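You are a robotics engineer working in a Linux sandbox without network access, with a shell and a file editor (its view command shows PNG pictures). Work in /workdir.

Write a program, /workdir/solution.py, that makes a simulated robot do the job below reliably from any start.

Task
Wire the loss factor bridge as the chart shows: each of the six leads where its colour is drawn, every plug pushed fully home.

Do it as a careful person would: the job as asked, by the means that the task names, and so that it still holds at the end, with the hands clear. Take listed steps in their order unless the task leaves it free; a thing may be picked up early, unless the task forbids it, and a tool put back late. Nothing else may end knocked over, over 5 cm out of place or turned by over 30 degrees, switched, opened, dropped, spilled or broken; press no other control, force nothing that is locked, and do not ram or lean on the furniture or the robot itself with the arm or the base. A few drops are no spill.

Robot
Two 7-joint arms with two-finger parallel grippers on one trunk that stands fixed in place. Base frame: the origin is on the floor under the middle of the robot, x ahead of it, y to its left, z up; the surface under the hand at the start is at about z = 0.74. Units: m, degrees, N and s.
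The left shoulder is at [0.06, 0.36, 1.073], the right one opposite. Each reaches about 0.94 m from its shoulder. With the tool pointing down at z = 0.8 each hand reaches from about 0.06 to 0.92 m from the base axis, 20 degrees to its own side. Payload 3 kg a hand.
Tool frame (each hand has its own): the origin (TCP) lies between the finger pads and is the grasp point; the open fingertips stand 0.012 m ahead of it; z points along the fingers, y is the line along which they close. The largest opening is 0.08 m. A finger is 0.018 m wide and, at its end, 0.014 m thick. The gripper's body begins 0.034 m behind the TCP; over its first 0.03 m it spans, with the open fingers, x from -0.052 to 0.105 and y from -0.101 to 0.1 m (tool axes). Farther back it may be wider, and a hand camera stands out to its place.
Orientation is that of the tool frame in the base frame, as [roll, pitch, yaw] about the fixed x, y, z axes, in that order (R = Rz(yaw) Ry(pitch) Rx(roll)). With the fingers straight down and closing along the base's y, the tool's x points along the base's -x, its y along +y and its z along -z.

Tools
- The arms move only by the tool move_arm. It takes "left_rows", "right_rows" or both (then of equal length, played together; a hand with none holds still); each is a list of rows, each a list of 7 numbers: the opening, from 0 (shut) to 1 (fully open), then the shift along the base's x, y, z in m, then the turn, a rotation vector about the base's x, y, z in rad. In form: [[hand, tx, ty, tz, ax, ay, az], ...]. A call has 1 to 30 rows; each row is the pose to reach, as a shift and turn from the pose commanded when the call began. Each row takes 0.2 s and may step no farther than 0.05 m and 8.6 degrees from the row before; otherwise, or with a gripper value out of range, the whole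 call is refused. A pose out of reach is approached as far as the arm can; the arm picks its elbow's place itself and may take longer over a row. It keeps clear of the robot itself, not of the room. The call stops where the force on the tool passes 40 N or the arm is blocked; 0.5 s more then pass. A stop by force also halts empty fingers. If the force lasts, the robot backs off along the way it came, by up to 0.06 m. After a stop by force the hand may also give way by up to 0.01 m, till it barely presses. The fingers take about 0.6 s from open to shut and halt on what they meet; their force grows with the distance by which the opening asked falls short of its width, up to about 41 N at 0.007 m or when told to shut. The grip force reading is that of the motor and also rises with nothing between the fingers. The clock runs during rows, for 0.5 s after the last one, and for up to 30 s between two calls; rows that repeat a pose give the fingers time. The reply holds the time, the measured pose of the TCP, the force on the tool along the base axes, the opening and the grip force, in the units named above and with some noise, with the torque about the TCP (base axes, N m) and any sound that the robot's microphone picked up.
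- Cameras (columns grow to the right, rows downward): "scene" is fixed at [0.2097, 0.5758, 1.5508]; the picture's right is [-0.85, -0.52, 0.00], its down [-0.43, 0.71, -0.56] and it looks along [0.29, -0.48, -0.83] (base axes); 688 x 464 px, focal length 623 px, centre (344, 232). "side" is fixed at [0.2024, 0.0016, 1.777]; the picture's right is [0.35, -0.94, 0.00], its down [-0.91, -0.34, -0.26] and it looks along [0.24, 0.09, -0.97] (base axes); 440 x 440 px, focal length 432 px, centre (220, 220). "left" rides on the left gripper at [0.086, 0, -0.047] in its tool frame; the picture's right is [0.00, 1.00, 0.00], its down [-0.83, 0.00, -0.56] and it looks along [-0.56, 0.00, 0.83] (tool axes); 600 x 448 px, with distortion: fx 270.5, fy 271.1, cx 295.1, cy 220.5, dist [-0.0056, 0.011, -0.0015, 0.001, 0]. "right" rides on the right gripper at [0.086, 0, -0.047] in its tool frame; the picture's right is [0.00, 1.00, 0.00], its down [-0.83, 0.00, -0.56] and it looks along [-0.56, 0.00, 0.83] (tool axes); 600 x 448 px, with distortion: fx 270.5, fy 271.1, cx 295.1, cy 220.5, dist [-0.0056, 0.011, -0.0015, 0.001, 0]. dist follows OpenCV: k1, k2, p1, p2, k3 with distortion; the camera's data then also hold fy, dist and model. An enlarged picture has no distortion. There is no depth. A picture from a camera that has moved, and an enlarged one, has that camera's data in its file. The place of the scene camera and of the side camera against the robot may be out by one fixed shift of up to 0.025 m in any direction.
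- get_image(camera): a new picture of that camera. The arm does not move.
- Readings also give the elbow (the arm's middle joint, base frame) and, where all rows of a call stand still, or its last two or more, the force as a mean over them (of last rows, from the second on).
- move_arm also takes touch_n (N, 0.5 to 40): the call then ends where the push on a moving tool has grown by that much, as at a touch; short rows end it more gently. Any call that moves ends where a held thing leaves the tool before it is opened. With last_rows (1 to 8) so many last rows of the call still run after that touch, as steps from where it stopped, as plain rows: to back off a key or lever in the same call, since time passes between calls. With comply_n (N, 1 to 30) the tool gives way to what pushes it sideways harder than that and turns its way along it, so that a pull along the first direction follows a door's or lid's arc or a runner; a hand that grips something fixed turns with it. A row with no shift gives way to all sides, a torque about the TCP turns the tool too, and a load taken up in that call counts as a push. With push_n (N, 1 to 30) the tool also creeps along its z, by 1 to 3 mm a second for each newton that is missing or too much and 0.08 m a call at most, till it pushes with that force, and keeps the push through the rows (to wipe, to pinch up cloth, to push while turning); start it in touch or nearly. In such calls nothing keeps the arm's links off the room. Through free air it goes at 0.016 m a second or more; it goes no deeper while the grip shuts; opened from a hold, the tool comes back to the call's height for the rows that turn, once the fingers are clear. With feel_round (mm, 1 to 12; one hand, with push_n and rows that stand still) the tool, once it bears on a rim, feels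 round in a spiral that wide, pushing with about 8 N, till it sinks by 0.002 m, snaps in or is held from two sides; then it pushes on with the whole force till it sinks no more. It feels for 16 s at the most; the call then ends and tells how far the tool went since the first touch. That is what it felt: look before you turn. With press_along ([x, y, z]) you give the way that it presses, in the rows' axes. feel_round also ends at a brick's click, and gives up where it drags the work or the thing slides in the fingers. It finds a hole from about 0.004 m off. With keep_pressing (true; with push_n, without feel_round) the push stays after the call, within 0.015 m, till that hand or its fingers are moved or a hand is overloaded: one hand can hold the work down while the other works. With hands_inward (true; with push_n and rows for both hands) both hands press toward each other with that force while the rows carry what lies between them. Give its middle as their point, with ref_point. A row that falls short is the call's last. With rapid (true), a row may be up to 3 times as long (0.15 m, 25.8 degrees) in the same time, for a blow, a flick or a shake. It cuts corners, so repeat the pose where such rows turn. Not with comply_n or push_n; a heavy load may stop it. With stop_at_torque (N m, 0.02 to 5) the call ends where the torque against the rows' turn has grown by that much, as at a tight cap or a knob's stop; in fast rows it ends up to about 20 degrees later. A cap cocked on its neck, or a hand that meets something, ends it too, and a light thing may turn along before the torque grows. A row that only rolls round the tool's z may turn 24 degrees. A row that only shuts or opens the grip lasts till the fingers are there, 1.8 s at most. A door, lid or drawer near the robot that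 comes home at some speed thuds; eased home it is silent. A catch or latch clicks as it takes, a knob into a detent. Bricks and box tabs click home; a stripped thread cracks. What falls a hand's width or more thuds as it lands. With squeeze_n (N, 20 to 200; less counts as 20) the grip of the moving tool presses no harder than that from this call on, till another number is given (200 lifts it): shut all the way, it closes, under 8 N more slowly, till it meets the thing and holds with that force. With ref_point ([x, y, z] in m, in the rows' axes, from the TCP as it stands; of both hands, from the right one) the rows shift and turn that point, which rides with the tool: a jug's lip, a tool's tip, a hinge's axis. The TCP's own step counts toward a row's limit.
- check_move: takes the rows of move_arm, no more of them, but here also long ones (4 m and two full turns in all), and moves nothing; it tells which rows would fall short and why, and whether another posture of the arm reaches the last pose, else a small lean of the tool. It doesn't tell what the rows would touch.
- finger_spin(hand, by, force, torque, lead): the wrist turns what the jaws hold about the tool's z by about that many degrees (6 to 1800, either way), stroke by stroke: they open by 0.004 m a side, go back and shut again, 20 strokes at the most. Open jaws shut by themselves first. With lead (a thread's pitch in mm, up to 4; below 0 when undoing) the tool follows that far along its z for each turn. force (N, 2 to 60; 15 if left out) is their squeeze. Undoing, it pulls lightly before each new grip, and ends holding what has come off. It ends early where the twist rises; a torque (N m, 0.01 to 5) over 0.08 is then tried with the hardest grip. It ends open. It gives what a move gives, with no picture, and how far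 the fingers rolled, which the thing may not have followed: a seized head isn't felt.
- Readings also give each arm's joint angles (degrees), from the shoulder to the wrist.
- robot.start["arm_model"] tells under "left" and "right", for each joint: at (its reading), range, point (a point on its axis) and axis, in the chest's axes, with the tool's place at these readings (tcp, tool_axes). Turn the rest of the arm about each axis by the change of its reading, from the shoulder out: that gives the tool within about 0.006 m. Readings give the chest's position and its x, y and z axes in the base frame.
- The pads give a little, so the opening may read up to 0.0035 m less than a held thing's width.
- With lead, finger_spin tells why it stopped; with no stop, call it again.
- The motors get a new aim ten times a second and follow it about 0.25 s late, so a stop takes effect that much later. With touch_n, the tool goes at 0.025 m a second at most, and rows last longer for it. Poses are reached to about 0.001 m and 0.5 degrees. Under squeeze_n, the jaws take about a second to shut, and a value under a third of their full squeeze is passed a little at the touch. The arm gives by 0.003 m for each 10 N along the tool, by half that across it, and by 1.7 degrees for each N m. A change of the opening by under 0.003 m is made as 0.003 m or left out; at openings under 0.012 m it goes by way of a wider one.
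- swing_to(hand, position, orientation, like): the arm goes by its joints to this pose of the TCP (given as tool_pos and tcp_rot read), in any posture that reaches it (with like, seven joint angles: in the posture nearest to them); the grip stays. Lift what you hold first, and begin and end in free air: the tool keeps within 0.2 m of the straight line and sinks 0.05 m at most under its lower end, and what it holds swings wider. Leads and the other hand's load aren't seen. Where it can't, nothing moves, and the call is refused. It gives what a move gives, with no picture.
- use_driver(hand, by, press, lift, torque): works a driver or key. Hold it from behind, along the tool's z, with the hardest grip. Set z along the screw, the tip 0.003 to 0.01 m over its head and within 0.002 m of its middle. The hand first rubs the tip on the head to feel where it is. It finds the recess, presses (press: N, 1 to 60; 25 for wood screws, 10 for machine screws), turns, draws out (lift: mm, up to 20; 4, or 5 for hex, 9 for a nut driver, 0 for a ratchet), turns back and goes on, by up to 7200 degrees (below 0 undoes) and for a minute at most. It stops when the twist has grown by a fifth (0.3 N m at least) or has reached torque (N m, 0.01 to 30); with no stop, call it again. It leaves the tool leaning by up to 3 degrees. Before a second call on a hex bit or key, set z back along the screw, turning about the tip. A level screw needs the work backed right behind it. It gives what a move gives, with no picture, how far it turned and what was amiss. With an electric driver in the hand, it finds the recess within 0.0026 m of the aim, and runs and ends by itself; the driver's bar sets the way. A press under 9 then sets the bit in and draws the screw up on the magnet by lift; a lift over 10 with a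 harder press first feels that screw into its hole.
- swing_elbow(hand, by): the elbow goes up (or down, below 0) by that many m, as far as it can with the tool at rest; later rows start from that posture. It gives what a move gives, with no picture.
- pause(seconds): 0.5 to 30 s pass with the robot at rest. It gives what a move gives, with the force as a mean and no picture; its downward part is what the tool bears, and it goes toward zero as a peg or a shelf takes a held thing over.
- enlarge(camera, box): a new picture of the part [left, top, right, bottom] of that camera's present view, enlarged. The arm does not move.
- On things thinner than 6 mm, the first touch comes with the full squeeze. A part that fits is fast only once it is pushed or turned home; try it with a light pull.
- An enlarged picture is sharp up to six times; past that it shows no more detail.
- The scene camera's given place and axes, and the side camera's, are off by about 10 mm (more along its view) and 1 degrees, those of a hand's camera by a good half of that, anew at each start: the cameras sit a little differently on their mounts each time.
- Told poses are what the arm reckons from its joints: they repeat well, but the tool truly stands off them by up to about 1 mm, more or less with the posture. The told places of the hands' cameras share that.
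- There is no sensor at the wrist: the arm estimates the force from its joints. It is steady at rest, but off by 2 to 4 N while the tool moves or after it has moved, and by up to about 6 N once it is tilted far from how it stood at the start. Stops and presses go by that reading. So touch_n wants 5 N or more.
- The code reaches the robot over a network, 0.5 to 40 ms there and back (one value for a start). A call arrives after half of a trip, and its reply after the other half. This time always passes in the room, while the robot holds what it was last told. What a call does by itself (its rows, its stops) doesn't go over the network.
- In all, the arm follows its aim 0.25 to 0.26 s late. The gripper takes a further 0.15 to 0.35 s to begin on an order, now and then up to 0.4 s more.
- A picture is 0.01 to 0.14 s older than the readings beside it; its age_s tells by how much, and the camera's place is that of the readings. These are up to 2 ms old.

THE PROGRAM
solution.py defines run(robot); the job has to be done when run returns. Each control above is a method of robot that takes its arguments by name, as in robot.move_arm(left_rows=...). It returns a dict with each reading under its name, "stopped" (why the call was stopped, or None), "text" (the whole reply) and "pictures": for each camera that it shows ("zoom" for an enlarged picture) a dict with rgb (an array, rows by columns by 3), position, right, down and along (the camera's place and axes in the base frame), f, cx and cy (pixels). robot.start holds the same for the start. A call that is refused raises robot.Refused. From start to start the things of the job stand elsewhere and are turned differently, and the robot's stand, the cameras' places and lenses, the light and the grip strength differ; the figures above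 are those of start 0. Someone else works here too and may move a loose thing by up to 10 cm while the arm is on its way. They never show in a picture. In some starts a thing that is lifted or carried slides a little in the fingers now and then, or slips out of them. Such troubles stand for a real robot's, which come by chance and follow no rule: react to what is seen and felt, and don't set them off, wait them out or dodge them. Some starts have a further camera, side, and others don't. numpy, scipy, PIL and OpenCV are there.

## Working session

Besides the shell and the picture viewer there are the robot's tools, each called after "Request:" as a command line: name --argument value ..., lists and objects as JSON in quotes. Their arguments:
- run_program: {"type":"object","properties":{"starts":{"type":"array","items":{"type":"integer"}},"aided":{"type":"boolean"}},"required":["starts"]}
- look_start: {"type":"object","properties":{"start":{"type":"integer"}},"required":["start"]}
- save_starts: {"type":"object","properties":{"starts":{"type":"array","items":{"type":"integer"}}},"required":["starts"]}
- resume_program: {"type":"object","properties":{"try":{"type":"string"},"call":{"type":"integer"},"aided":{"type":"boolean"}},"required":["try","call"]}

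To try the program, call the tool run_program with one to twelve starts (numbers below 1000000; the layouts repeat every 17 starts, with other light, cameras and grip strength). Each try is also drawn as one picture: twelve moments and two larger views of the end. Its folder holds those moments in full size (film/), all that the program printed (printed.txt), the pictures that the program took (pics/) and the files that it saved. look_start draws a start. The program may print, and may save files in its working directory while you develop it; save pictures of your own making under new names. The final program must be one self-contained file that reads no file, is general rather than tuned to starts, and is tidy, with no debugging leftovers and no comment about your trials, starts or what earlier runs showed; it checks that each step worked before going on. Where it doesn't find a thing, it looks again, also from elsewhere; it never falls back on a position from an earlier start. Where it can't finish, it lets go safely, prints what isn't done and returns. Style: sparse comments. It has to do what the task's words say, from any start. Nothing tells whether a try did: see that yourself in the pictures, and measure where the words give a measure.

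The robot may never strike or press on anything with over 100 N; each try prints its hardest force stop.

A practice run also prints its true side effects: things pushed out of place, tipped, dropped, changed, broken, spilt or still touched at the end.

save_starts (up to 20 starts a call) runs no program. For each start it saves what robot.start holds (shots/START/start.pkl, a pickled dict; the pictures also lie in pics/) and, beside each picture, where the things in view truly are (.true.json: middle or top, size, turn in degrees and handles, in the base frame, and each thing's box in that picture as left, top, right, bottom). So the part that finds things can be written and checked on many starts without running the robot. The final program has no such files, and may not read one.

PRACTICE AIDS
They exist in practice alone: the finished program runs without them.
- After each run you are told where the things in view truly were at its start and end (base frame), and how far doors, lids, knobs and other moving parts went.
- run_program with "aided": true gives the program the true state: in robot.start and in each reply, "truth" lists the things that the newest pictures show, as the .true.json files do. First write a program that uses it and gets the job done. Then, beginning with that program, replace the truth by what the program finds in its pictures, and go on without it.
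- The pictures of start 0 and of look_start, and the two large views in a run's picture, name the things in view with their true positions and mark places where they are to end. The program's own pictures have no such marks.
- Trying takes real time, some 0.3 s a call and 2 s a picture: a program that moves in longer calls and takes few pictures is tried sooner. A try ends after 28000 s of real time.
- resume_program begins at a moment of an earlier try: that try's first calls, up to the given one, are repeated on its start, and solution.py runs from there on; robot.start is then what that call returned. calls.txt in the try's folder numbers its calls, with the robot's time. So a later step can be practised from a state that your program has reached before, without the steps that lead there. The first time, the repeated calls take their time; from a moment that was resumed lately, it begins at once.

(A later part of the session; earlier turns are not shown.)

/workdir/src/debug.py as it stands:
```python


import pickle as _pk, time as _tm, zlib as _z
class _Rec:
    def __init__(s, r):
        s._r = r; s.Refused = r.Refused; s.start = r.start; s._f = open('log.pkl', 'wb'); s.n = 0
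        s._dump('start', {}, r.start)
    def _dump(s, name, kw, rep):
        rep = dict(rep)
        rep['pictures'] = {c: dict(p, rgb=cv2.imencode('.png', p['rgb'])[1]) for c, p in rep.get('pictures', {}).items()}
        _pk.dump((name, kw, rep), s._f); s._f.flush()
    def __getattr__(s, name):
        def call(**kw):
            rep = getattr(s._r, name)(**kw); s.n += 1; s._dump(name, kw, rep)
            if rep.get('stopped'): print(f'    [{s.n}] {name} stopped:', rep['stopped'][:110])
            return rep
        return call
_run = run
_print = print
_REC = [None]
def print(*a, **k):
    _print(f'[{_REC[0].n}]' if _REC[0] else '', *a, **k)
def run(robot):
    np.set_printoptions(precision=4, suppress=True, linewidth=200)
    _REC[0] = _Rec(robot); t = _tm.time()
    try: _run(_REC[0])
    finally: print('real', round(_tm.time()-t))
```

View /workdir/v/a.png

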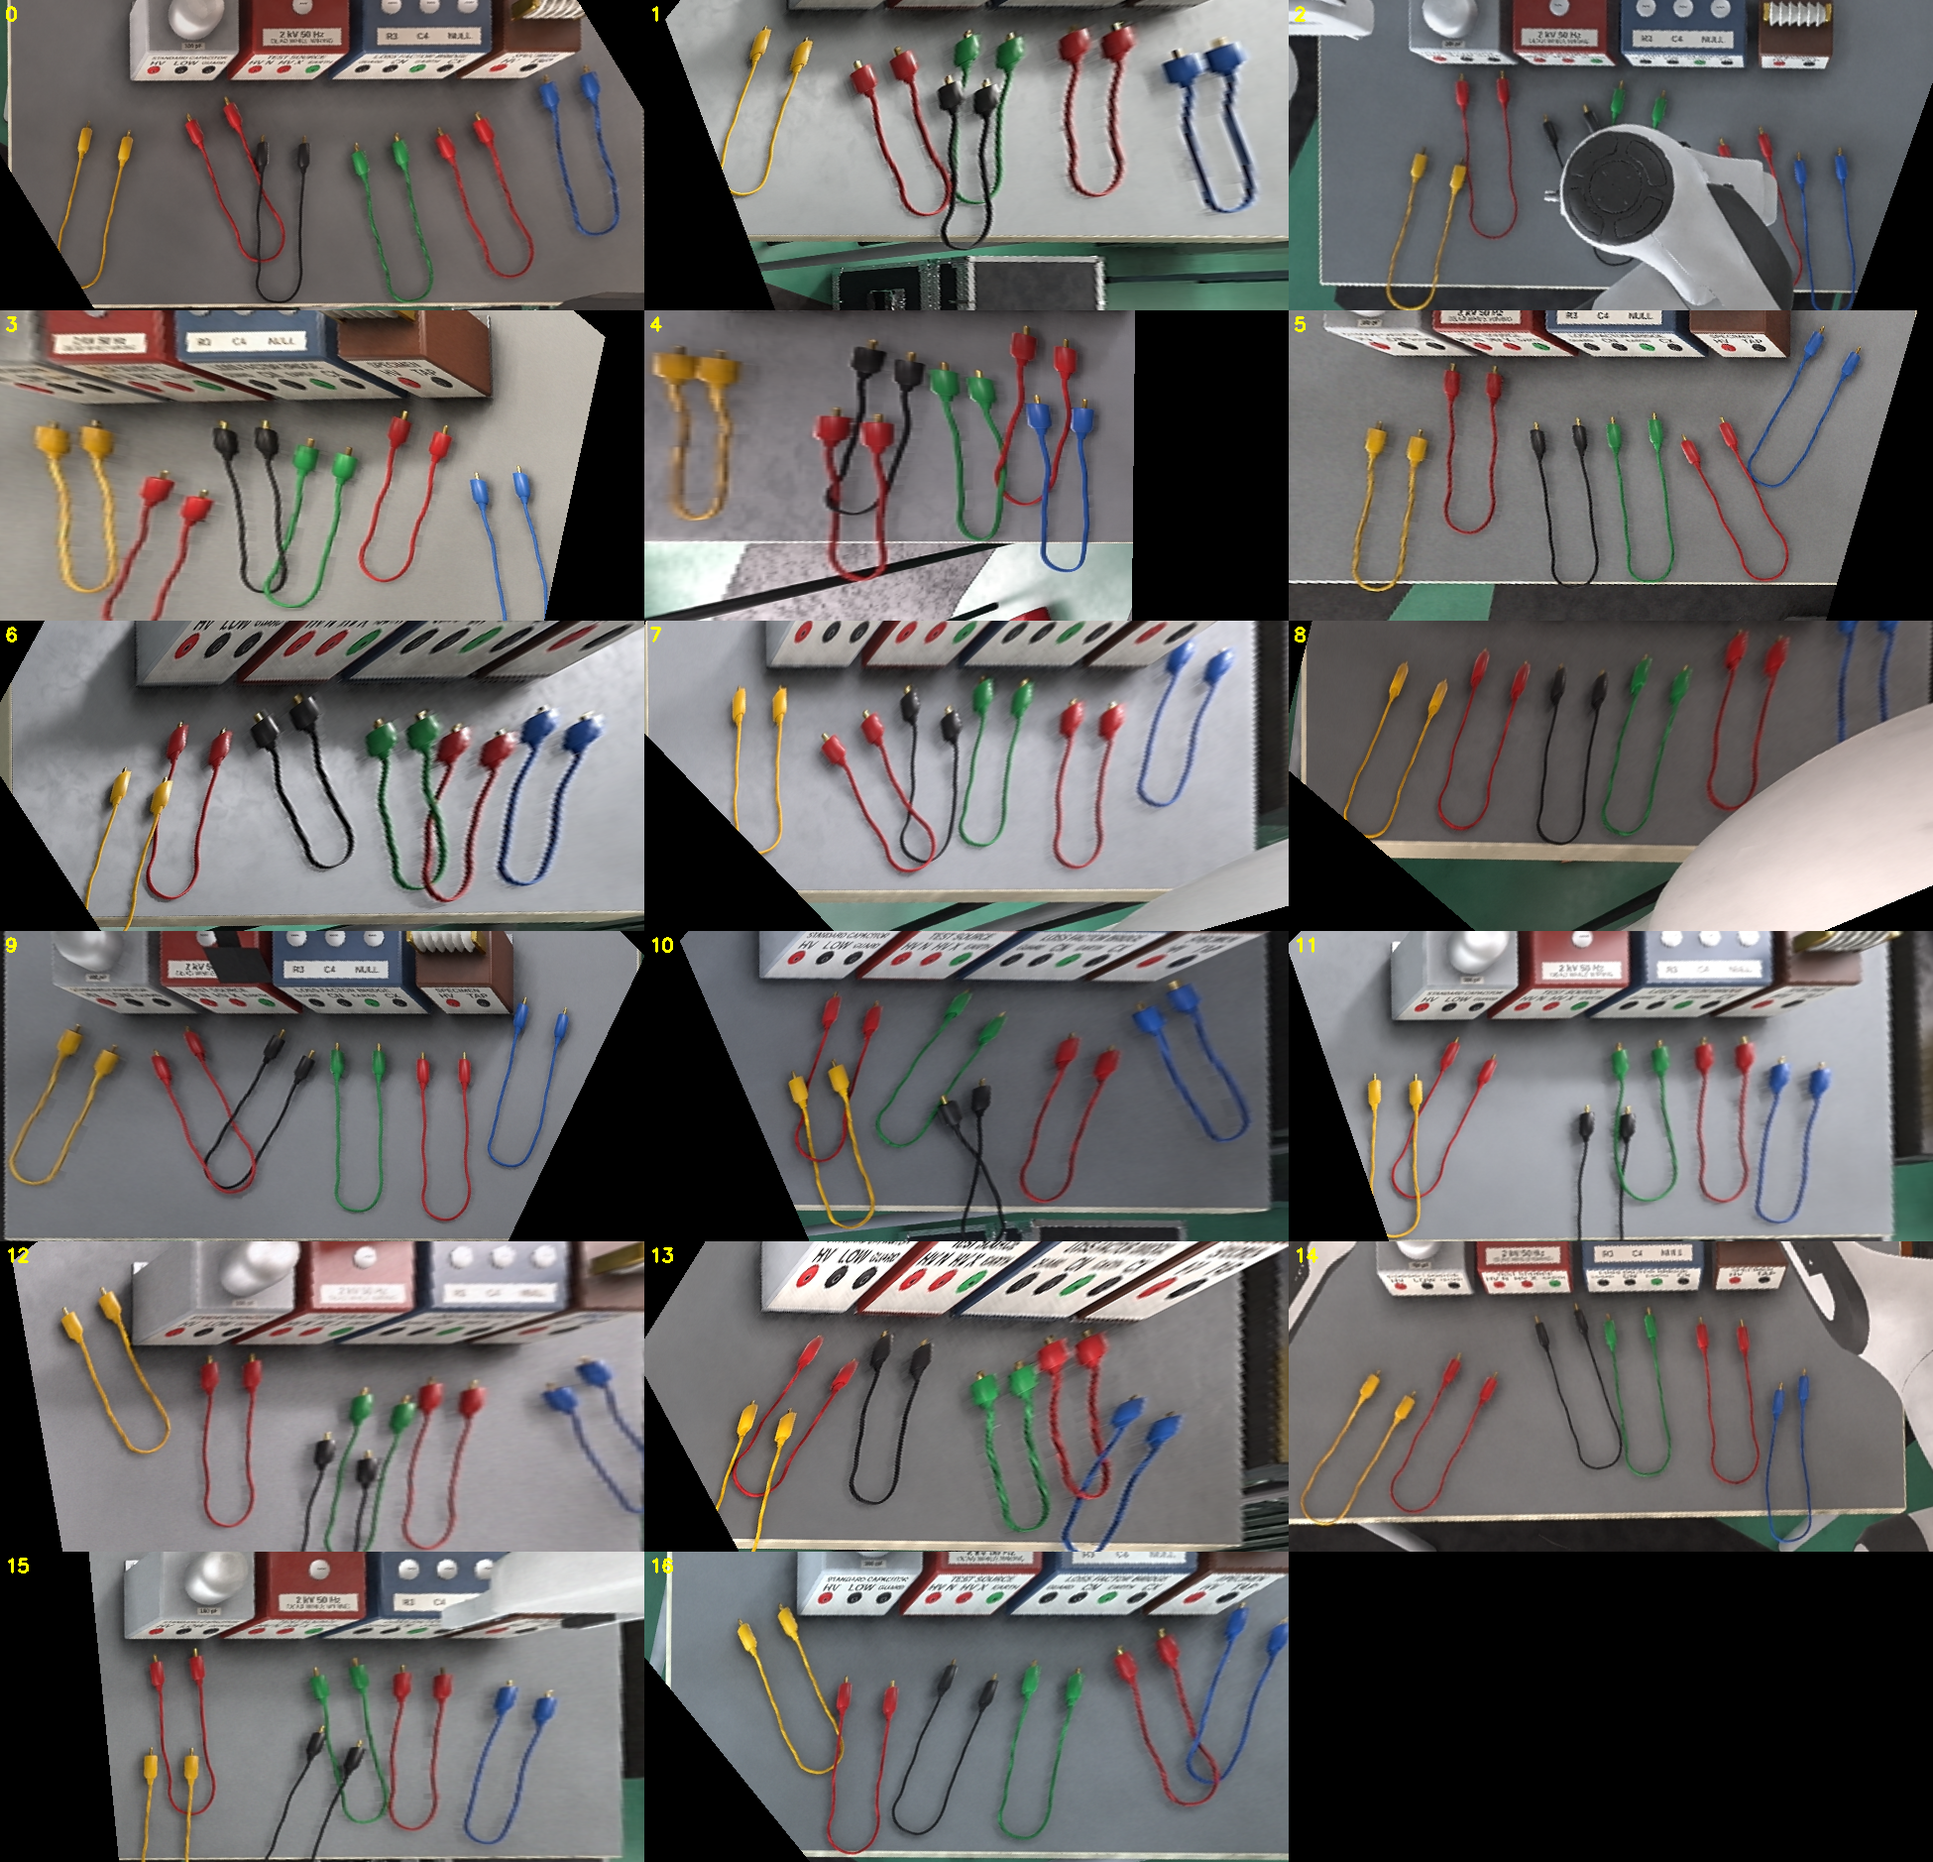

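```bash
cd /workdir && ls && cat build.sh mklib.sh && wc -l src/* && cat src/10_base.py
```

```text
base.py
build.sh
cal0.npy
geo.py
jl.py
kin.py
last.sh
lib.py
mklib.sh
mont.py
pics
pv.py
replay.py
runs
shots
showshots.py
solution.py
src
start0
t1.py
t2.py
t3.py
t4.py
t5.py
t6.py
t7.py
t8.py
t9.py
v
#!/bin/sh
cd /workdir
cat src/[1-8]0_*.py > lib.py
if [ "$1" = final ]; then grep -v '# DBG$' lib.py > solution.py; else cat lib.py src/debug.py > solution.py; fi
python3 -c "import solution"
#!/bin/sh
cat src/[1-8]0_*.py > lib.py
  229 src/10_base.py
  153 src/20_sockets.py
  147 src/30_plugs.py
  120 src/40_table.py
   29 src/45_cables.py
   97 src/50_grips.py
  133 src/60_hand.py
  229 src/70_job.py
   27 src/debug.py
   12 src/probe.py
   16 src/survey_main.py
 1192 total
"""Wires the loss factor bridge: six leads, twelve plugs, as the chart shows."""
import itertools

import cv2
import numpy as np
from scipy import ndimage
from scipy.optimize import least_squares
from scipy.spatial.transform import Rotation

TABLE_Z = 0.74
SOCKET_Z = TABLE_Z + 0.040
CARRY_Z = TABLE_Z + 0.085
TRAVEL_Z = TABLE_Z + 0.140
UP = np.array([0.0, 0.0, 1.0])
SIDE = {"left": 1, "right": -1}
FULL_GAP = 0.08

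# The sockets from left to right: capacitor 0-2, source 3-5, bridge 6-9, specimen 10-11.
SOCKET_COLOURS = ("red", "black", "black", "red", "red", "green", "black", "black", "green", "black", "red", "black")
WIRING = (("red", (0, 3)), ("black", (2, 6)), ("green", (5, 8)), ("red", (4, 10)), ("blue", (1, 7)), ("yellow", (9, 11)))
SOCKET_SPOTS = 0.286 - np.array([0, 42, 84, 155, 199, 243, 319, 361, 403, 445, 526, 572]) / 1000


class Trouble(Exception):
    """A step did not work."""


def unit(v):
    return np.asarray(v, float) / np.linalg.norm(v)


def wrap(angle):
    return (angle + 180.0) % 360.0 - 180.0


def heading(yaw):
    return np.array([np.cos(np.radians(yaw)), np.sin(np.radians(yaw)), 0.0])


def yaw_of(v):
    return float(np.degrees(np.arctan2(v[1], v[0])))


FINGERS_DOWN = np.diag([1.0, -1.0, -1.0])


def attitude(angles):
    """Tool axes for (yaw, tilt, roll): the camera side faces yaw and the fingers lean that way by tilt."""
    yaw, tilt, roll = angles
    return Rotation.from_euler("ZXY", [yaw, roll, -tilt], degrees=True).as_matrix() @ FINGERS_DOWN


def angles_of(axes, near_yaw):
    yaw, roll, pitch = Rotation.from_matrix(axes @ FINGERS_DOWN).as_euler("ZXY", degrees=True)
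    return np.array([near_yaw + wrap(yaw - near_yaw), -pitch, roll])


class View:
    """A picture with its camera model, corrected by the hand's measured camera mount."""

    def __init__(self, picture, mount):
        self.rgb = picture.get("rgb")
        self.told_axes = np.stack([picture["right"], picture["down"], picture["along"]], 1)
        self.told_position = np.array(picture["position"], float)
        self.focal = np.array([picture["f"], picture.get("fy", picture["f"])])
        self.centre = np.array([picture["cx"], picture["cy"]]) - 0.5
        self.dist = np.array(picture.get("dist", np.zeros(5)), float)
        self.set_mount(mount)

    def set_mount(self, mount):
        self.axes = self.told_axes @ Rotation.from_rotvec(mount[:3]).as_matrix()
        self.position = self.told_position + self.told_axes @ mount[3:]

    def project(self, points):
        local = (np.asarray(points, float) - self.position) @ self.axes
        n = local[..., :2] / np.maximum(local[..., 2:], 1e-3)
        if self.dist.any():
            k1, k2, p1, p2, k3 = self.dist
            x, y = np.clip(n[..., 0], -2, 2), np.clip(n[..., 1], -2, 2)
            r2 = x * x + y * y
            gain = 1 + r2 * (k1 + r2 * (k2 + r2 * k3))
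            n = np.stack([x * gain + 2 * p1 * x * y + p2 * (r2 + 2 * x * x),
                          y * gain + 2 * p2 * x * y + p1 * (r2 + 2 * y * y)], -1)
        return n * self.focal + self.centre

    def depth(self, points):
        return (np.asarray(points) - self.position) @ self.axes[:, 2]

    def rays(self, pixels):
        n = (np.asarray(pixels, float).reshape(-1, 1, 2) - self.centre) / self.focal
        n = cv2.undistortPoints(n, np.eye(3), self.dist).reshape(-1, 2)
        return np.c_[n, np.ones(len(n))] @ self.axes.T

    def on_level(self, pixels, z):
        d = self.rays(pixels)
        return self.position + d * ((z - self.position[2]) / np.minimum(d[:, 2], -1e-3))[:, None]

    def sees(self, points, margin=2):
        uv = self.project(points)
        rows, cols = self.rgb.shape[:2]
        return ((uv >= margin) & (uv <= np.array([cols, rows]) - 1 - margin)).all(-1)

    def sample(self, grid, image=None):
        uv = self.project(grid).astype(np.float32)
        image = self.rgb if image is None else image
        return cv2.remap(image, uv[..., 0], uv[..., 1], cv2.INTER_LINEAR, borderMode=cv2.BORDER_REPLICATE)


class Arm:
    """One arm: keeps its commanded pose, moves it along straight lines and takes pictures."""

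    def __init__(self, robot, name):
        self.robot, self.name, self.side = robot, name, SIDE[name]
        self.reply = robot.start
        self.angles = np.array([180.0 * self.side, 0.0, 0.0])
        self.sync()
        self.gap = min(self.read("finger_gap"), FULL_GAP)
        self.mount, self.row = np.zeros(6), None
        self.lens = robot.start["pictures"][name]
        camera = View(self.lens, self.mount)
        self.camera_at = (camera.position - self.position) @ self.axes()
        self.camera_axes = self.axes().T @ camera.axes

    def read(self, what):
        return self.reply[f"{self.name}_{what}"]

    def at(self):
        return np.array(self.read("tool_pos"))

    def axes(self):
        return Rotation.from_euler("xyz", self.read("tcp_rot"), degrees=True).as_matrix()

    def force(self):
        return np.array(self.read("wrist_force"))

    def sync(self):
        self.position, self.angles = self.at(), angles_of(self.axes(), self.angles[0])

    def step_to(self, position, angles, gap):
        turn = Rotation.from_matrix(attitude(angles) @ attitude(self.angles).T).as_rotvec()
        return [float(v) for v in (gap / FULL_GAP, *(position - self.position), *turn)]

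    def poses_along(self, waypoints, step, turn):
        poses, (p0, a0) = [], (self.position, self.angles)
        for p1, a1 in waypoints:
            p1 = p0 if p1 is None else np.array(p1, float)
            a1 = a0 if a1 is None else np.array(a1, float)
            n = int(np.ceil(max(np.linalg.norm(p1 - p0) / step, np.linalg.norm(a1 - a0) / turn, 1e-6)))
            poses += [(p0 + (p1 - p0) * k / n, a0 + (a1 - a0) * k / n) for k in range(1, n + 1)]
            p0, a0 = p1, a1
        return poses

    def can_follow(self, waypoints):
        rows, before = [], np.zeros(3)
        for position, angles in self.poses_along(waypoints, 0.6, 60.0):
            row = self.step_to(position, angles, self.gap)
            turn = np.array(row[4:])
            if np.linalg.norm(turn - before) > np.pi:
                turn *= 1 - 2 * np.pi / max(np.linalg.norm(turn), 1e-6)
            rows.append(row[:4] + turn.tolist())
            before = turn
        try:
            text = self.robot.check_move(**{f"{self.name}_rows": rows})["text"]
        except self.robot.Refused:
            return False
        if "fall short" in text: print("   check", self.name, text[:260])  # DBG
        return "fall short" not in text

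    def follow(self, waypoints, gap=None, step=0.04, turn=7.0, rest=1, pressing=False, **options):
        """Moves through (position, angles) waypoints; True if the last one was reached."""
        self.gap = self.gap if gap is None else gap
        poses = self.poses_along(waypoints, step, turn)
        poses += [poses[-1]] * rest
        reached = True
        while poses and reached:
            count = 30 if all(abs(a[0] - self.angles[0]) < 150 for _, a in poses[:30]) else 20
            batch, poses = poses[:count], poses[count:]
            rows = [self.step_to(p, a, self.gap) for p, a in batch]
            self.reply = self.robot.move_arm(**{f"{self.name}_rows": rows}, **options)
            self.position, self.angles = batch[-1]
            off_turn = Rotation.from_matrix(self.axes() @ attitude(self.angles).T).magnitude()
            reached = not self.reply["stopped"] and np.linalg.norm(self.at() - self.position) < 0.015 and off_turn < 0.07
        if not (pressing and reached):
            self.sync()
        return reached

    def go(self, position=None, angles=None, **options):
        return self.follow([(position, angles)], **options)

    def camera(self, position=None, angles=None):
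        """The camera model, without a picture, at the present or a given pose."""
        position = self.at() if position is None else position
        axes = self.axes() if angles is None else attitude(angles)
        right, down, along = (axes @ self.camera_axes).T
        return View(dict(self.lens, position=position + axes @ self.camera_at, right=right, down=down, along=along),
                    self.mount)

    def aimed(self, target, distance, angles, lift=0.0):
        """The TCP position at which the camera looks at target, which shows lift degrees above the middle."""
        axes = attitude(angles)
        sight = axes @ self.camera_axes @ [0.0, -np.sin(np.radians(lift)), np.cos(np.radians(lift))]
        return np.asarray(target) - distance * sight - axes @ self.camera_at

    def picture(self, box=None):
        if box is None:
            return View(self.robot.get_image(camera=self.name)["pictures"][self.name], self.mount)
        return View(self.robot.enlarge(camera=self.name, box=box)["pictures"]["zoom"], self.mount)

    def close_up(self, points, margin):
        """An enlarged picture that holds the points with a margin in metres round them."""
        camera = self.camera()
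        points = np.atleast_2d(points)
        uv = camera.project(points)
        pad = margin * camera.focal[0] / max(camera.depth(points).min(), 0.03)
        size = np.array(camera.rgb.shape[1::-1])
        extent = np.clip(uv.max(0) - uv.min(0) + 2 * pad, size / 6, size)
        corner = np.clip((uv.max(0) + uv.min(0) - extent) / 2, 0, size - extent)
        return self.picture([int(v) for v in (*corner, *(corner + extent))])

    def way_to(self, position, angles):
        """Waypoints that go up, across at a safe height and down."""
        position = np.array(position, float)
        return [(np.r_[self.position[:2], max(self.position[2], TRAVEL_Z)], None),
                (np.r_[position[:2], max(position[2], TRAVEL_Z)], angles), (position, angles)]

    def park(self):
        spot = np.array([0.42, 0.56 * self.side, 1.02])
        if np.linalg.norm(self.position - spot) > 0.01:
            self.follow(self.way_to(spot, (35 * self.side, 15, 0)), rest=0)
```

```bash
cd /workdir && cat src/20_sockets.py src/30_plugs.py
```

```text
class Row:
    """The row of instruments: where its middle socket line lies and which way the plugs go in."""

    def __init__(self, pose):
        self.pose = np.array(pose, float)
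        self.middle = self.pose[:3]
        self.yaw = float(np.degrees(self.pose[3]))
        self.inward, self.leftward = heading(self.yaw), heading(self.yaw + 90)
        self.sockets = self.middle + np.outer(SOCKET_SPOTS, self.leftward)

    def local(self, points):
        """Distance beyond the socket faces and to the left of the middle."""
        d = np.asarray(points) - self.middle
        return d @ self.inward, d @ self.leftward

    def place(self, ahead, left, z):
        return np.r_[(self.middle + ahead * self.inward + left * self.leftward)[:2], z]


def disc(radius):
    return cv2.getStructuringElement(cv2.MORPH_ELLIPSE, (2 * radius + 1,) * 2)


def socket_spots(view):
    """Round red, green or black spots on white panels, as (view, pixel, place at socket height, colour)."""
    rgb = cv2.GaussianBlur(view.rgb, (0, 0), 0.7).astype(np.float32)
    low, high = rgb.min(2), rgb.max(2)
    paper = cv2.morphologyEx(low, cv2.MORPH_CLOSE, np.ones((61, 61), np.uint8))
    ink = ((low < 0.55 * paper) | (low < 0.6 * high)).astype(np.uint8)
    found = []
    contours, tree = cv2.findContours(ink, cv2.RETR_CCOMP, cv2.CHAIN_APPROX_NONE)
    for contour, links in zip(contours, tree[0] if contours else []):
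        area = cv2.contourArea(contour)
        if links[3] >= 0 or not 60 < area < 4000:
            continue
        blob = cv2.drawContours(np.zeros_like(ink), [contour], -1, 1, -1)
        blob = cv2.morphologyEx(blob, cv2.MORPH_OPEN, disc(int(0.25 * np.sqrt(area))))
        if blob.sum() < 0.5 * area:
            continue
        contour = max(cv2.findContours(blob, cv2.RETR_EXTERNAL, cv2.CHAIN_APPROX_NONE)[0], key=len)
        if len(contour) < 12:
            continue
        pixel, sizes, _ = cv2.fitEllipse(contour)
        place = view.on_level(pixel, SOCKET_Z)[0]
        width = np.sqrt(sizes[0] * sizes[1]) * view.depth(place) / view.focal[0]
        roundness = cv2.contourArea(contour) / (np.pi * sizes[0] * sizes[1] / 4)
        if 0.014 < width < 0.028 and roundness > 0.93 and min(sizes) > 0.45 * max(sizes) and place[0] < 1.0:
            r, g, b = np.median(rgb[blob > 0], 0)
            found.append((view, pixel, place, "red" if r > 1.5 * g else "green" if g > 1.3 * r else "black"))
    return found


def match_row(spots):
    """Lays the row's pattern over the spots; gives the row and the (view, socket, pixel) sightings."""
    best = (0, None, [])
    places = np.array([spot[2] for spot in spots])
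    fits = np.array([[spot[3] == colour for colour in SOCKET_COLOURS] for spot in spots])
    pairs = [(i, k) for i in range(len(spots)) for k in range(12) if fits[i, k]]
    for (i, k), (j, m) in itertools.product(pairs, pairs):
        if m < k + 4:
            continue
        leftward = (places[i] - places[j]) / (SOCKET_SPOTS[k] - SOCKET_SPOTS[m])
        if abs(np.linalg.norm(leftward) - 1) > 0.12 or leftward[1] < 0.6:
            continue
        middle = places[i] - SOCKET_SPOTS[k] * leftward
        misses = np.linalg.norm(places[:, None] - middle - np.outer(SOCKET_SPOTS, leftward), axis=2)
        hits = fits & (misses < 0.008)
        if hits.any(0).sum() > best[0]:
            best = (hits.any(0).sum(), Row([*middle, np.radians(yaw_of(leftward) - 90)]),
                    [(spots[n][0], socket, spots[n][1]) for n, socket in zip(*np.nonzero(hits))])
    return best[1:] if best[0] >= 9 else (None, [])


def find_ring(view, guess, inward, reach):
    """The pixel of the bright ring round a socket's hole within reach of the guess, or None."""
    pitch = 0.00015
    if unit(guess - view.position) @ inward < 0.3 or not view.sees(guess, 8):
        return None
    across = np.cross(inward, UP)
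    half, search = 30, int(reach / pitch)
    ticks = np.arange(-half - search, half + search + 1) * pitch
    patch = view.sample(guess + ticks[None, :, None] * across - ticks[:, None, None] * UP)
    radius = np.hypot(*np.meshgrid(*[np.arange(-half, half + 1) * pitch] * 2))
    ring = np.exp(-((radius - 0.0028) / 0.0004) ** 2) - 0.5 * (radius < 0.0023)
    score = cv2.matchTemplate(patch.min(2).astype(np.float32), ring.astype(np.float32), cv2.TM_CCOEFF_NORMED)
    _, best, _, (col, line) = cv2.minMaxLoc(score)
    if best < 0.6 or not (0 < col < 2 * search and 0 < line < 2 * search):
        return None
    place = guess + (col - search) * pitch * across - (line - search) * pitch * UP
    return view.project(place) if view.sees(place, 6) else None


def ring_sightings(views, row, reach):
    found = [(view, k, find_ring(view, row.sockets[k], row.inward, reach)) for view in views for k in range(12)]
    return [sighting for sighting in found if sighting[2] is not None]


def adjust(arm, sightings):
    """Fits the arm's camera mount and its idea of the row to the sightings; gives the typical misfit."""
    views = list({id(view): view for view, _, _ in sightings}.values())
    groups = [(view, [k for v, k, _ in sightings if v is view], np.array([uv for v, _, uv in sightings if v is view]))
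              for view in views]

    def misfits(x):
        sockets, parts = Row(x[6:]).sockets, []
        for view, numbers, pixels in groups:
            view.set_mount(x[:6])
            points = sockets[numbers]
            parts.append(((view.project(points) - pixels) * view.depth(points)[:, None] / view.focal).ravel())
        return np.concatenate(parts)

    def residuals(x):
        return np.r_[x[:3] / 0.015, x[3:6] / 0.01, (x[8] - SOCKET_Z) / 0.001, misfits(x) / 0.0006]

    x = least_squares(residuals, np.r_[arm.mount, arm.row.pose], loss="soft_l1", x_scale=0.001).x
    arm.mount, arm.row = x[:6], Row(x[6:])
    return float(np.median(np.abs(misfits(x))))


def find_row(arm):
    """Looks at the instruments from the front, from several places if need be, until the row is found."""
    for x, y, z in ((0.44, 0.0, 0.96), (0.40, 0.12, 1.0), (0.48, -0.10, 0.98), (0.52, 0.2, 0.94)):
        arm.go((x, y * arm.side + 0.02, z), (180 * arm.side, -22, 0), rest=2)
        views = [arm.picture([left, 50, left + 300, 274]) for left in (0, 150, 300)]
        arm.row, sightings = match_row([spot for view in views for spot in socket_spots(view)])
        if arm.row:
            adjust(arm, sightings)
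            return views
    raise Trouble("the sockets were not found")


def calibrate(arm, views):
    """Views the arm's near sockets from several sides to learn how its camera truly sits."""
    own = np.arange(0, 7) if arm.side > 0 else np.arange(5, 12)
    sightings = ring_sightings(views, arm.row, 0.008)
    for yaw, tilt, roll, distance, lift in ((150, -10, 0, 0.27, -12), (35, 45, 0, 0.24, 26), (0, 50, 20, 0.24, 24),
                                            (0, 50, -20, 0.24, 24), (0, 35, 0, 0.19, 31)):
        angles = (arm.row.yaw + yaw * arm.side, tilt, roll * arm.side)
        spot = arm.aimed(arm.row.sockets[own].mean(0), distance, angles, lift)
        high = np.r_[spot[:2], max(spot[2], 0.93)] if abs(angles[0] - arm.angles[0]) > 60 else spot
        arm.follow([(high, angles), (spot, angles)], rest=2)
        views = views + [arm.close_up(arm.row.sockets[own], 0.015)]
        sightings += ring_sightings(views[-1:], arm.row, 0.018)
        if sightings:
            adjust(arm, sightings)
    for view in views:
        view.set_mount(arm.mount)
    sightings = ring_sightings(views, arm.row, 0.003)
    if len({id(view) for view, _, _ in sightings}) < 5 or adjust(arm, sightings) > 0.0006:
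        raise Trouble(f"the {arm.name} camera could not be calibrated")
    print(arm.name, len(sightings), round(adjust(arm, sightings)*1000, 2), np.degrees(arm.mount[:3]).round(2), (arm.mount[3:]*1000).round(1), arm.row.pose)  # DBG


def lathe(profile, sides):
    """Corners of a prism-like body along x, from (x, half width across flats) in mm; it lies on a flat."""
    turn = (np.arange(sides) + 0.5) * 2 * np.pi / sides
    rim = np.stack([np.cos(turn), np.sin(turn)], 1) / np.cos(np.pi / sides)
    return np.array([[x, *(half * corner)] for x, half in profile for corner in rim]) / 1000


def block(xs, ys, zs):
    return np.array(list(itertools.product(xs, ys, zs)), float)


PLUG_RADIUS, PIN_TIP, PIN_LENGTH, PLUG_TAIL = 0.00785, 0.030, 0.014, -0.029
PLUG_BODY = lathe([(16, 6.75), (14.7, 7.85), (-14.8, 7.85), (-20, 5.5)], 8)
PLUG_PIN = lathe([(16, 1.92), (27.5, 1.92), (29, 1.55), (30, 0.7)], 16)
PLUG_SLEEVE = lathe([(-20, 4.3), (-29, 3.0)], 16)


class Plug:
    """A plug: its colour, its middle, the direction of its pin and how surely it was seen."""

    def __init__(self, colour, middle, axis, score=1.5):
        self.colour, self.middle, self.axis, self.score = colour, np.array(middle, float), unit(axis), score
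        self.yaw = yaw_of(self.axis)
        self.pitch = float(np.degrees(np.arcsin(self.axis[2])))
        self.across = heading(self.yaw + 90)

    def along(self, distance):
        return self.middle + distance * self.axis

    def distance(self, other):
        return float(np.linalg.norm((self.middle - other.middle)[:2]))

    def world(self, points):
        return self.middle + points @ np.stack([self.axis, self.across, np.cross(self.axis, self.across)])

    def moved(self, change):
        shift = change[0] * self.axis + change[1] * self.across + change[2] * UP
        pitch = np.radians(self.pitch) + change[4]
        axis = np.cos(pitch) * heading(self.yaw + np.degrees(change[3])) + np.sin(pitch) * UP
        return Plug(self.colour, self.middle + shift, axis)


def colour_layers(rgb, usable):
    """For each lead colour how surely each pixel shows it, from 0 to 1; gold pins count as yellow."""
    rgb = rgb.astype(np.float32)
    grey = np.median(rgb[usable], 0)
    rgb = rgb * (grey.mean() / np.maximum(grey, 1)).astype(np.float32)
    hue = cv2.cvtColor(rgb / 255, cv2.COLOR_RGB2HSV)[..., 0]
    low, high = rgb.min(2), rgb.max(2)
    vivid = np.clip(((high - low) / np.maximum(high, 0.6 * grey.mean()) - 0.2) / 0.2, 0, 1)
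    bands = {"red": (hue > 330) | (hue < 18), "yellow": (hue >= 18) & (hue < 75),
             "green": (hue >= 90) & (hue < 180), "blue": (hue >= 190) & (hue < 260)}
    return {colour: vivid * band for colour, band in bands.items()}, rgb


def shadow_of(view, bodies, shape):
    """The pixels that convex bodies cover."""
    mask = np.zeros(shape[:2], np.uint8)
    for corners in bodies:
        corners = corners[view.depth(corners) > 0.005]
        if len(corners) > 2:
            cv2.fillConvexPoly(mask, cv2.convexHull(np.clip(view.project(corners), -9e3, 9e3).astype(np.int32)), 1)
    return mask


def outline(view, plug, hidden):
    """Points of the plug's outline in its own frame, with their outward directions in the picture."""
    parts = (PLUG_BODY, PLUG_PIN, PLUG_SLEEVE)
    flat = [view.project(plug.world(part)).astype(np.float32) for part in parts]
    hulls = [cv2.convexHull(uv, returnPoints=False)[:, 0] for uv in flat]
    scale = view.focal[0] / view.depth(plug.middle)
    points, normals, pins = [], [], []
    for n, (part, uv, hull) in enumerate(zip(parts, flat, hulls)):
        others = [flat[m][hulls[m]] for m in range(3) if m != n and (n != 1 or m != 0)]
        ends = list(zip(hull, np.roll(hull, -1)))
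        lengths = np.cumsum([0] + [np.linalg.norm(uv[b] - uv[a]) for a, b in ends])
        for at in np.arange(0, lengths[-1], 0.0005 * scale):
            k = np.searchsorted(lengths, at, "right") - 1
            (a, b), share = ends[k], (at - lengths[k]) / (lengths[k + 1] - lengths[k])
            point, pixel = part[a] + share * (part[b] - part[a]), uv[a] + share * (uv[b] - uv[a])
            normal = unit([uv[b][1] - uv[a][1], uv[a][0] - uv[b][0]])
            col, line = np.round(pixel + 0.0005 * scale * normal).astype(int)
            if (not (3 < col < hidden.shape[1] - 4 and 3 < line < hidden.shape[0] - 4) or hidden[line, col]
                    or (n == 1 and point[0] < 0.019) or (n == 2 and point[0] < PLUG_TAIL + 0.001)
                    or any(cv2.pointPolygonTest(o, tuple(map(float, pixel)), True) > -0.0004 * scale for o in others)):
                continue
            points.append(point)
            normals.append(normal)
            pins.append(n == 1)
    return np.array(points), np.array(normals), np.array(pins)


def edge_images(view, colour):
    """Two pictures that fall off sharply at the rim of the plug's body and of its pin."""
    rgb = cv2.GaussianBlur(view.rgb.astype(np.float32), (0, 0), 0.7)
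    r, g, b = np.moveaxis(rgb / np.maximum(np.median(rgb.mean(2)), 30), 2, 0)
    gold = (r + g) / 2 - b - np.abs(r - 1.25 * g) / 2
    body = {"red": r - g, "green": g - r, "blue": b - r, "yellow": gold, "black": -(r + g + b) / 3}[colour]
    return body, gold


def edges_near(images, pixels, normals, pins, reach):
    """The offset in pixels of the sharpest outward fall along each normal, and its strength."""
    ticks = np.arange(-reach - 1.5, reach + 1.6, 0.25)
    lines = (pixels[:, None] + ticks[None, :, None] * normals[:, None]).astype(np.float32)
    body, pin = (cv2.remap(image, lines[..., 0], lines[..., 1], cv2.INTER_CUBIC, borderMode=cv2.BORDER_REPLICATE)
                 for image in images)
    profile = np.where(pins[:, None], pin, body)
    fall = ndimage.gaussian_filter1d(profile[:, :-8] - profile[:, 8:], 1.5, axis=1)
    ticks = ticks[4:-4]
    best = np.clip((fall * (1 - 0.4 * np.abs(ticks) / (reach + 1))).argmax(1), 1, len(ticks) - 2)
    before, peak, after = (fall[np.arange(len(best)), best + k] for k in (-1, 0, 1))
    nudge = np.clip(0.5 * (before - after) / np.minimum(before - 2 * peak + after, -1e-6), -2, 2)
    return ticks[best] + 0.25 * nudge, peak


def fit_plug(view, guess, spread, covers=(), reaches=(0.003, 0.0015, 0.0007, 0.0004)):
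    """Fits the plug's outline to a close view. Gives the plug and the shares of body and pin rim that agree.

    spread is how far the guess may be off: along, across and up in m, in yaw and pitch in radians.
    """
    images, hidden = edge_images(view, guess.colour), shadow_of(view, covers, view.rgb.shape)
    scale = view.focal[0] / view.depth(guess.middle)
    change, spread = np.zeros(5), np.array(spread)
    for reach in np.repeat(reaches, 2):
        plug = guess.moved(change)
        points, normals, pins = outline(view, plug, hidden)
        if len(points) < 20:
            return guess, 0.0, 0.0
        pixels = view.project(plug.world(points))
        offsets, strengths = edges_near(images, pixels, normals, pins, max(reach * scale, 2.0))
        found = pixels + offsets[:, None] * normals
        weights = np.clip((strengths - 0.02) / 0.08, 0, 1)
        noise = max(reach / 4, 0.4 / scale)

        def misses(x):
            return ((view.project(guess.moved(x).world(points)) - found) * normals).sum(1) / scale

        def residuals(x):
            scaled = misses(x) / noise
            return np.r_[0.5 * weights * np.sign(scaled) * np.sqrt(np.log1p(scaled ** 2)), x / spread]

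        change = least_squares(residuals, change, x_scale=spread, max_nfev=12).x
    agree = (np.abs(misses(change)) < max(0.00025, 0.8 / scale)) & (weights > 0.3)
    return guess.moved(change), float(agree[~pins].mean()), float(agree[pins].mean()) if pins.any() else 0.0
```

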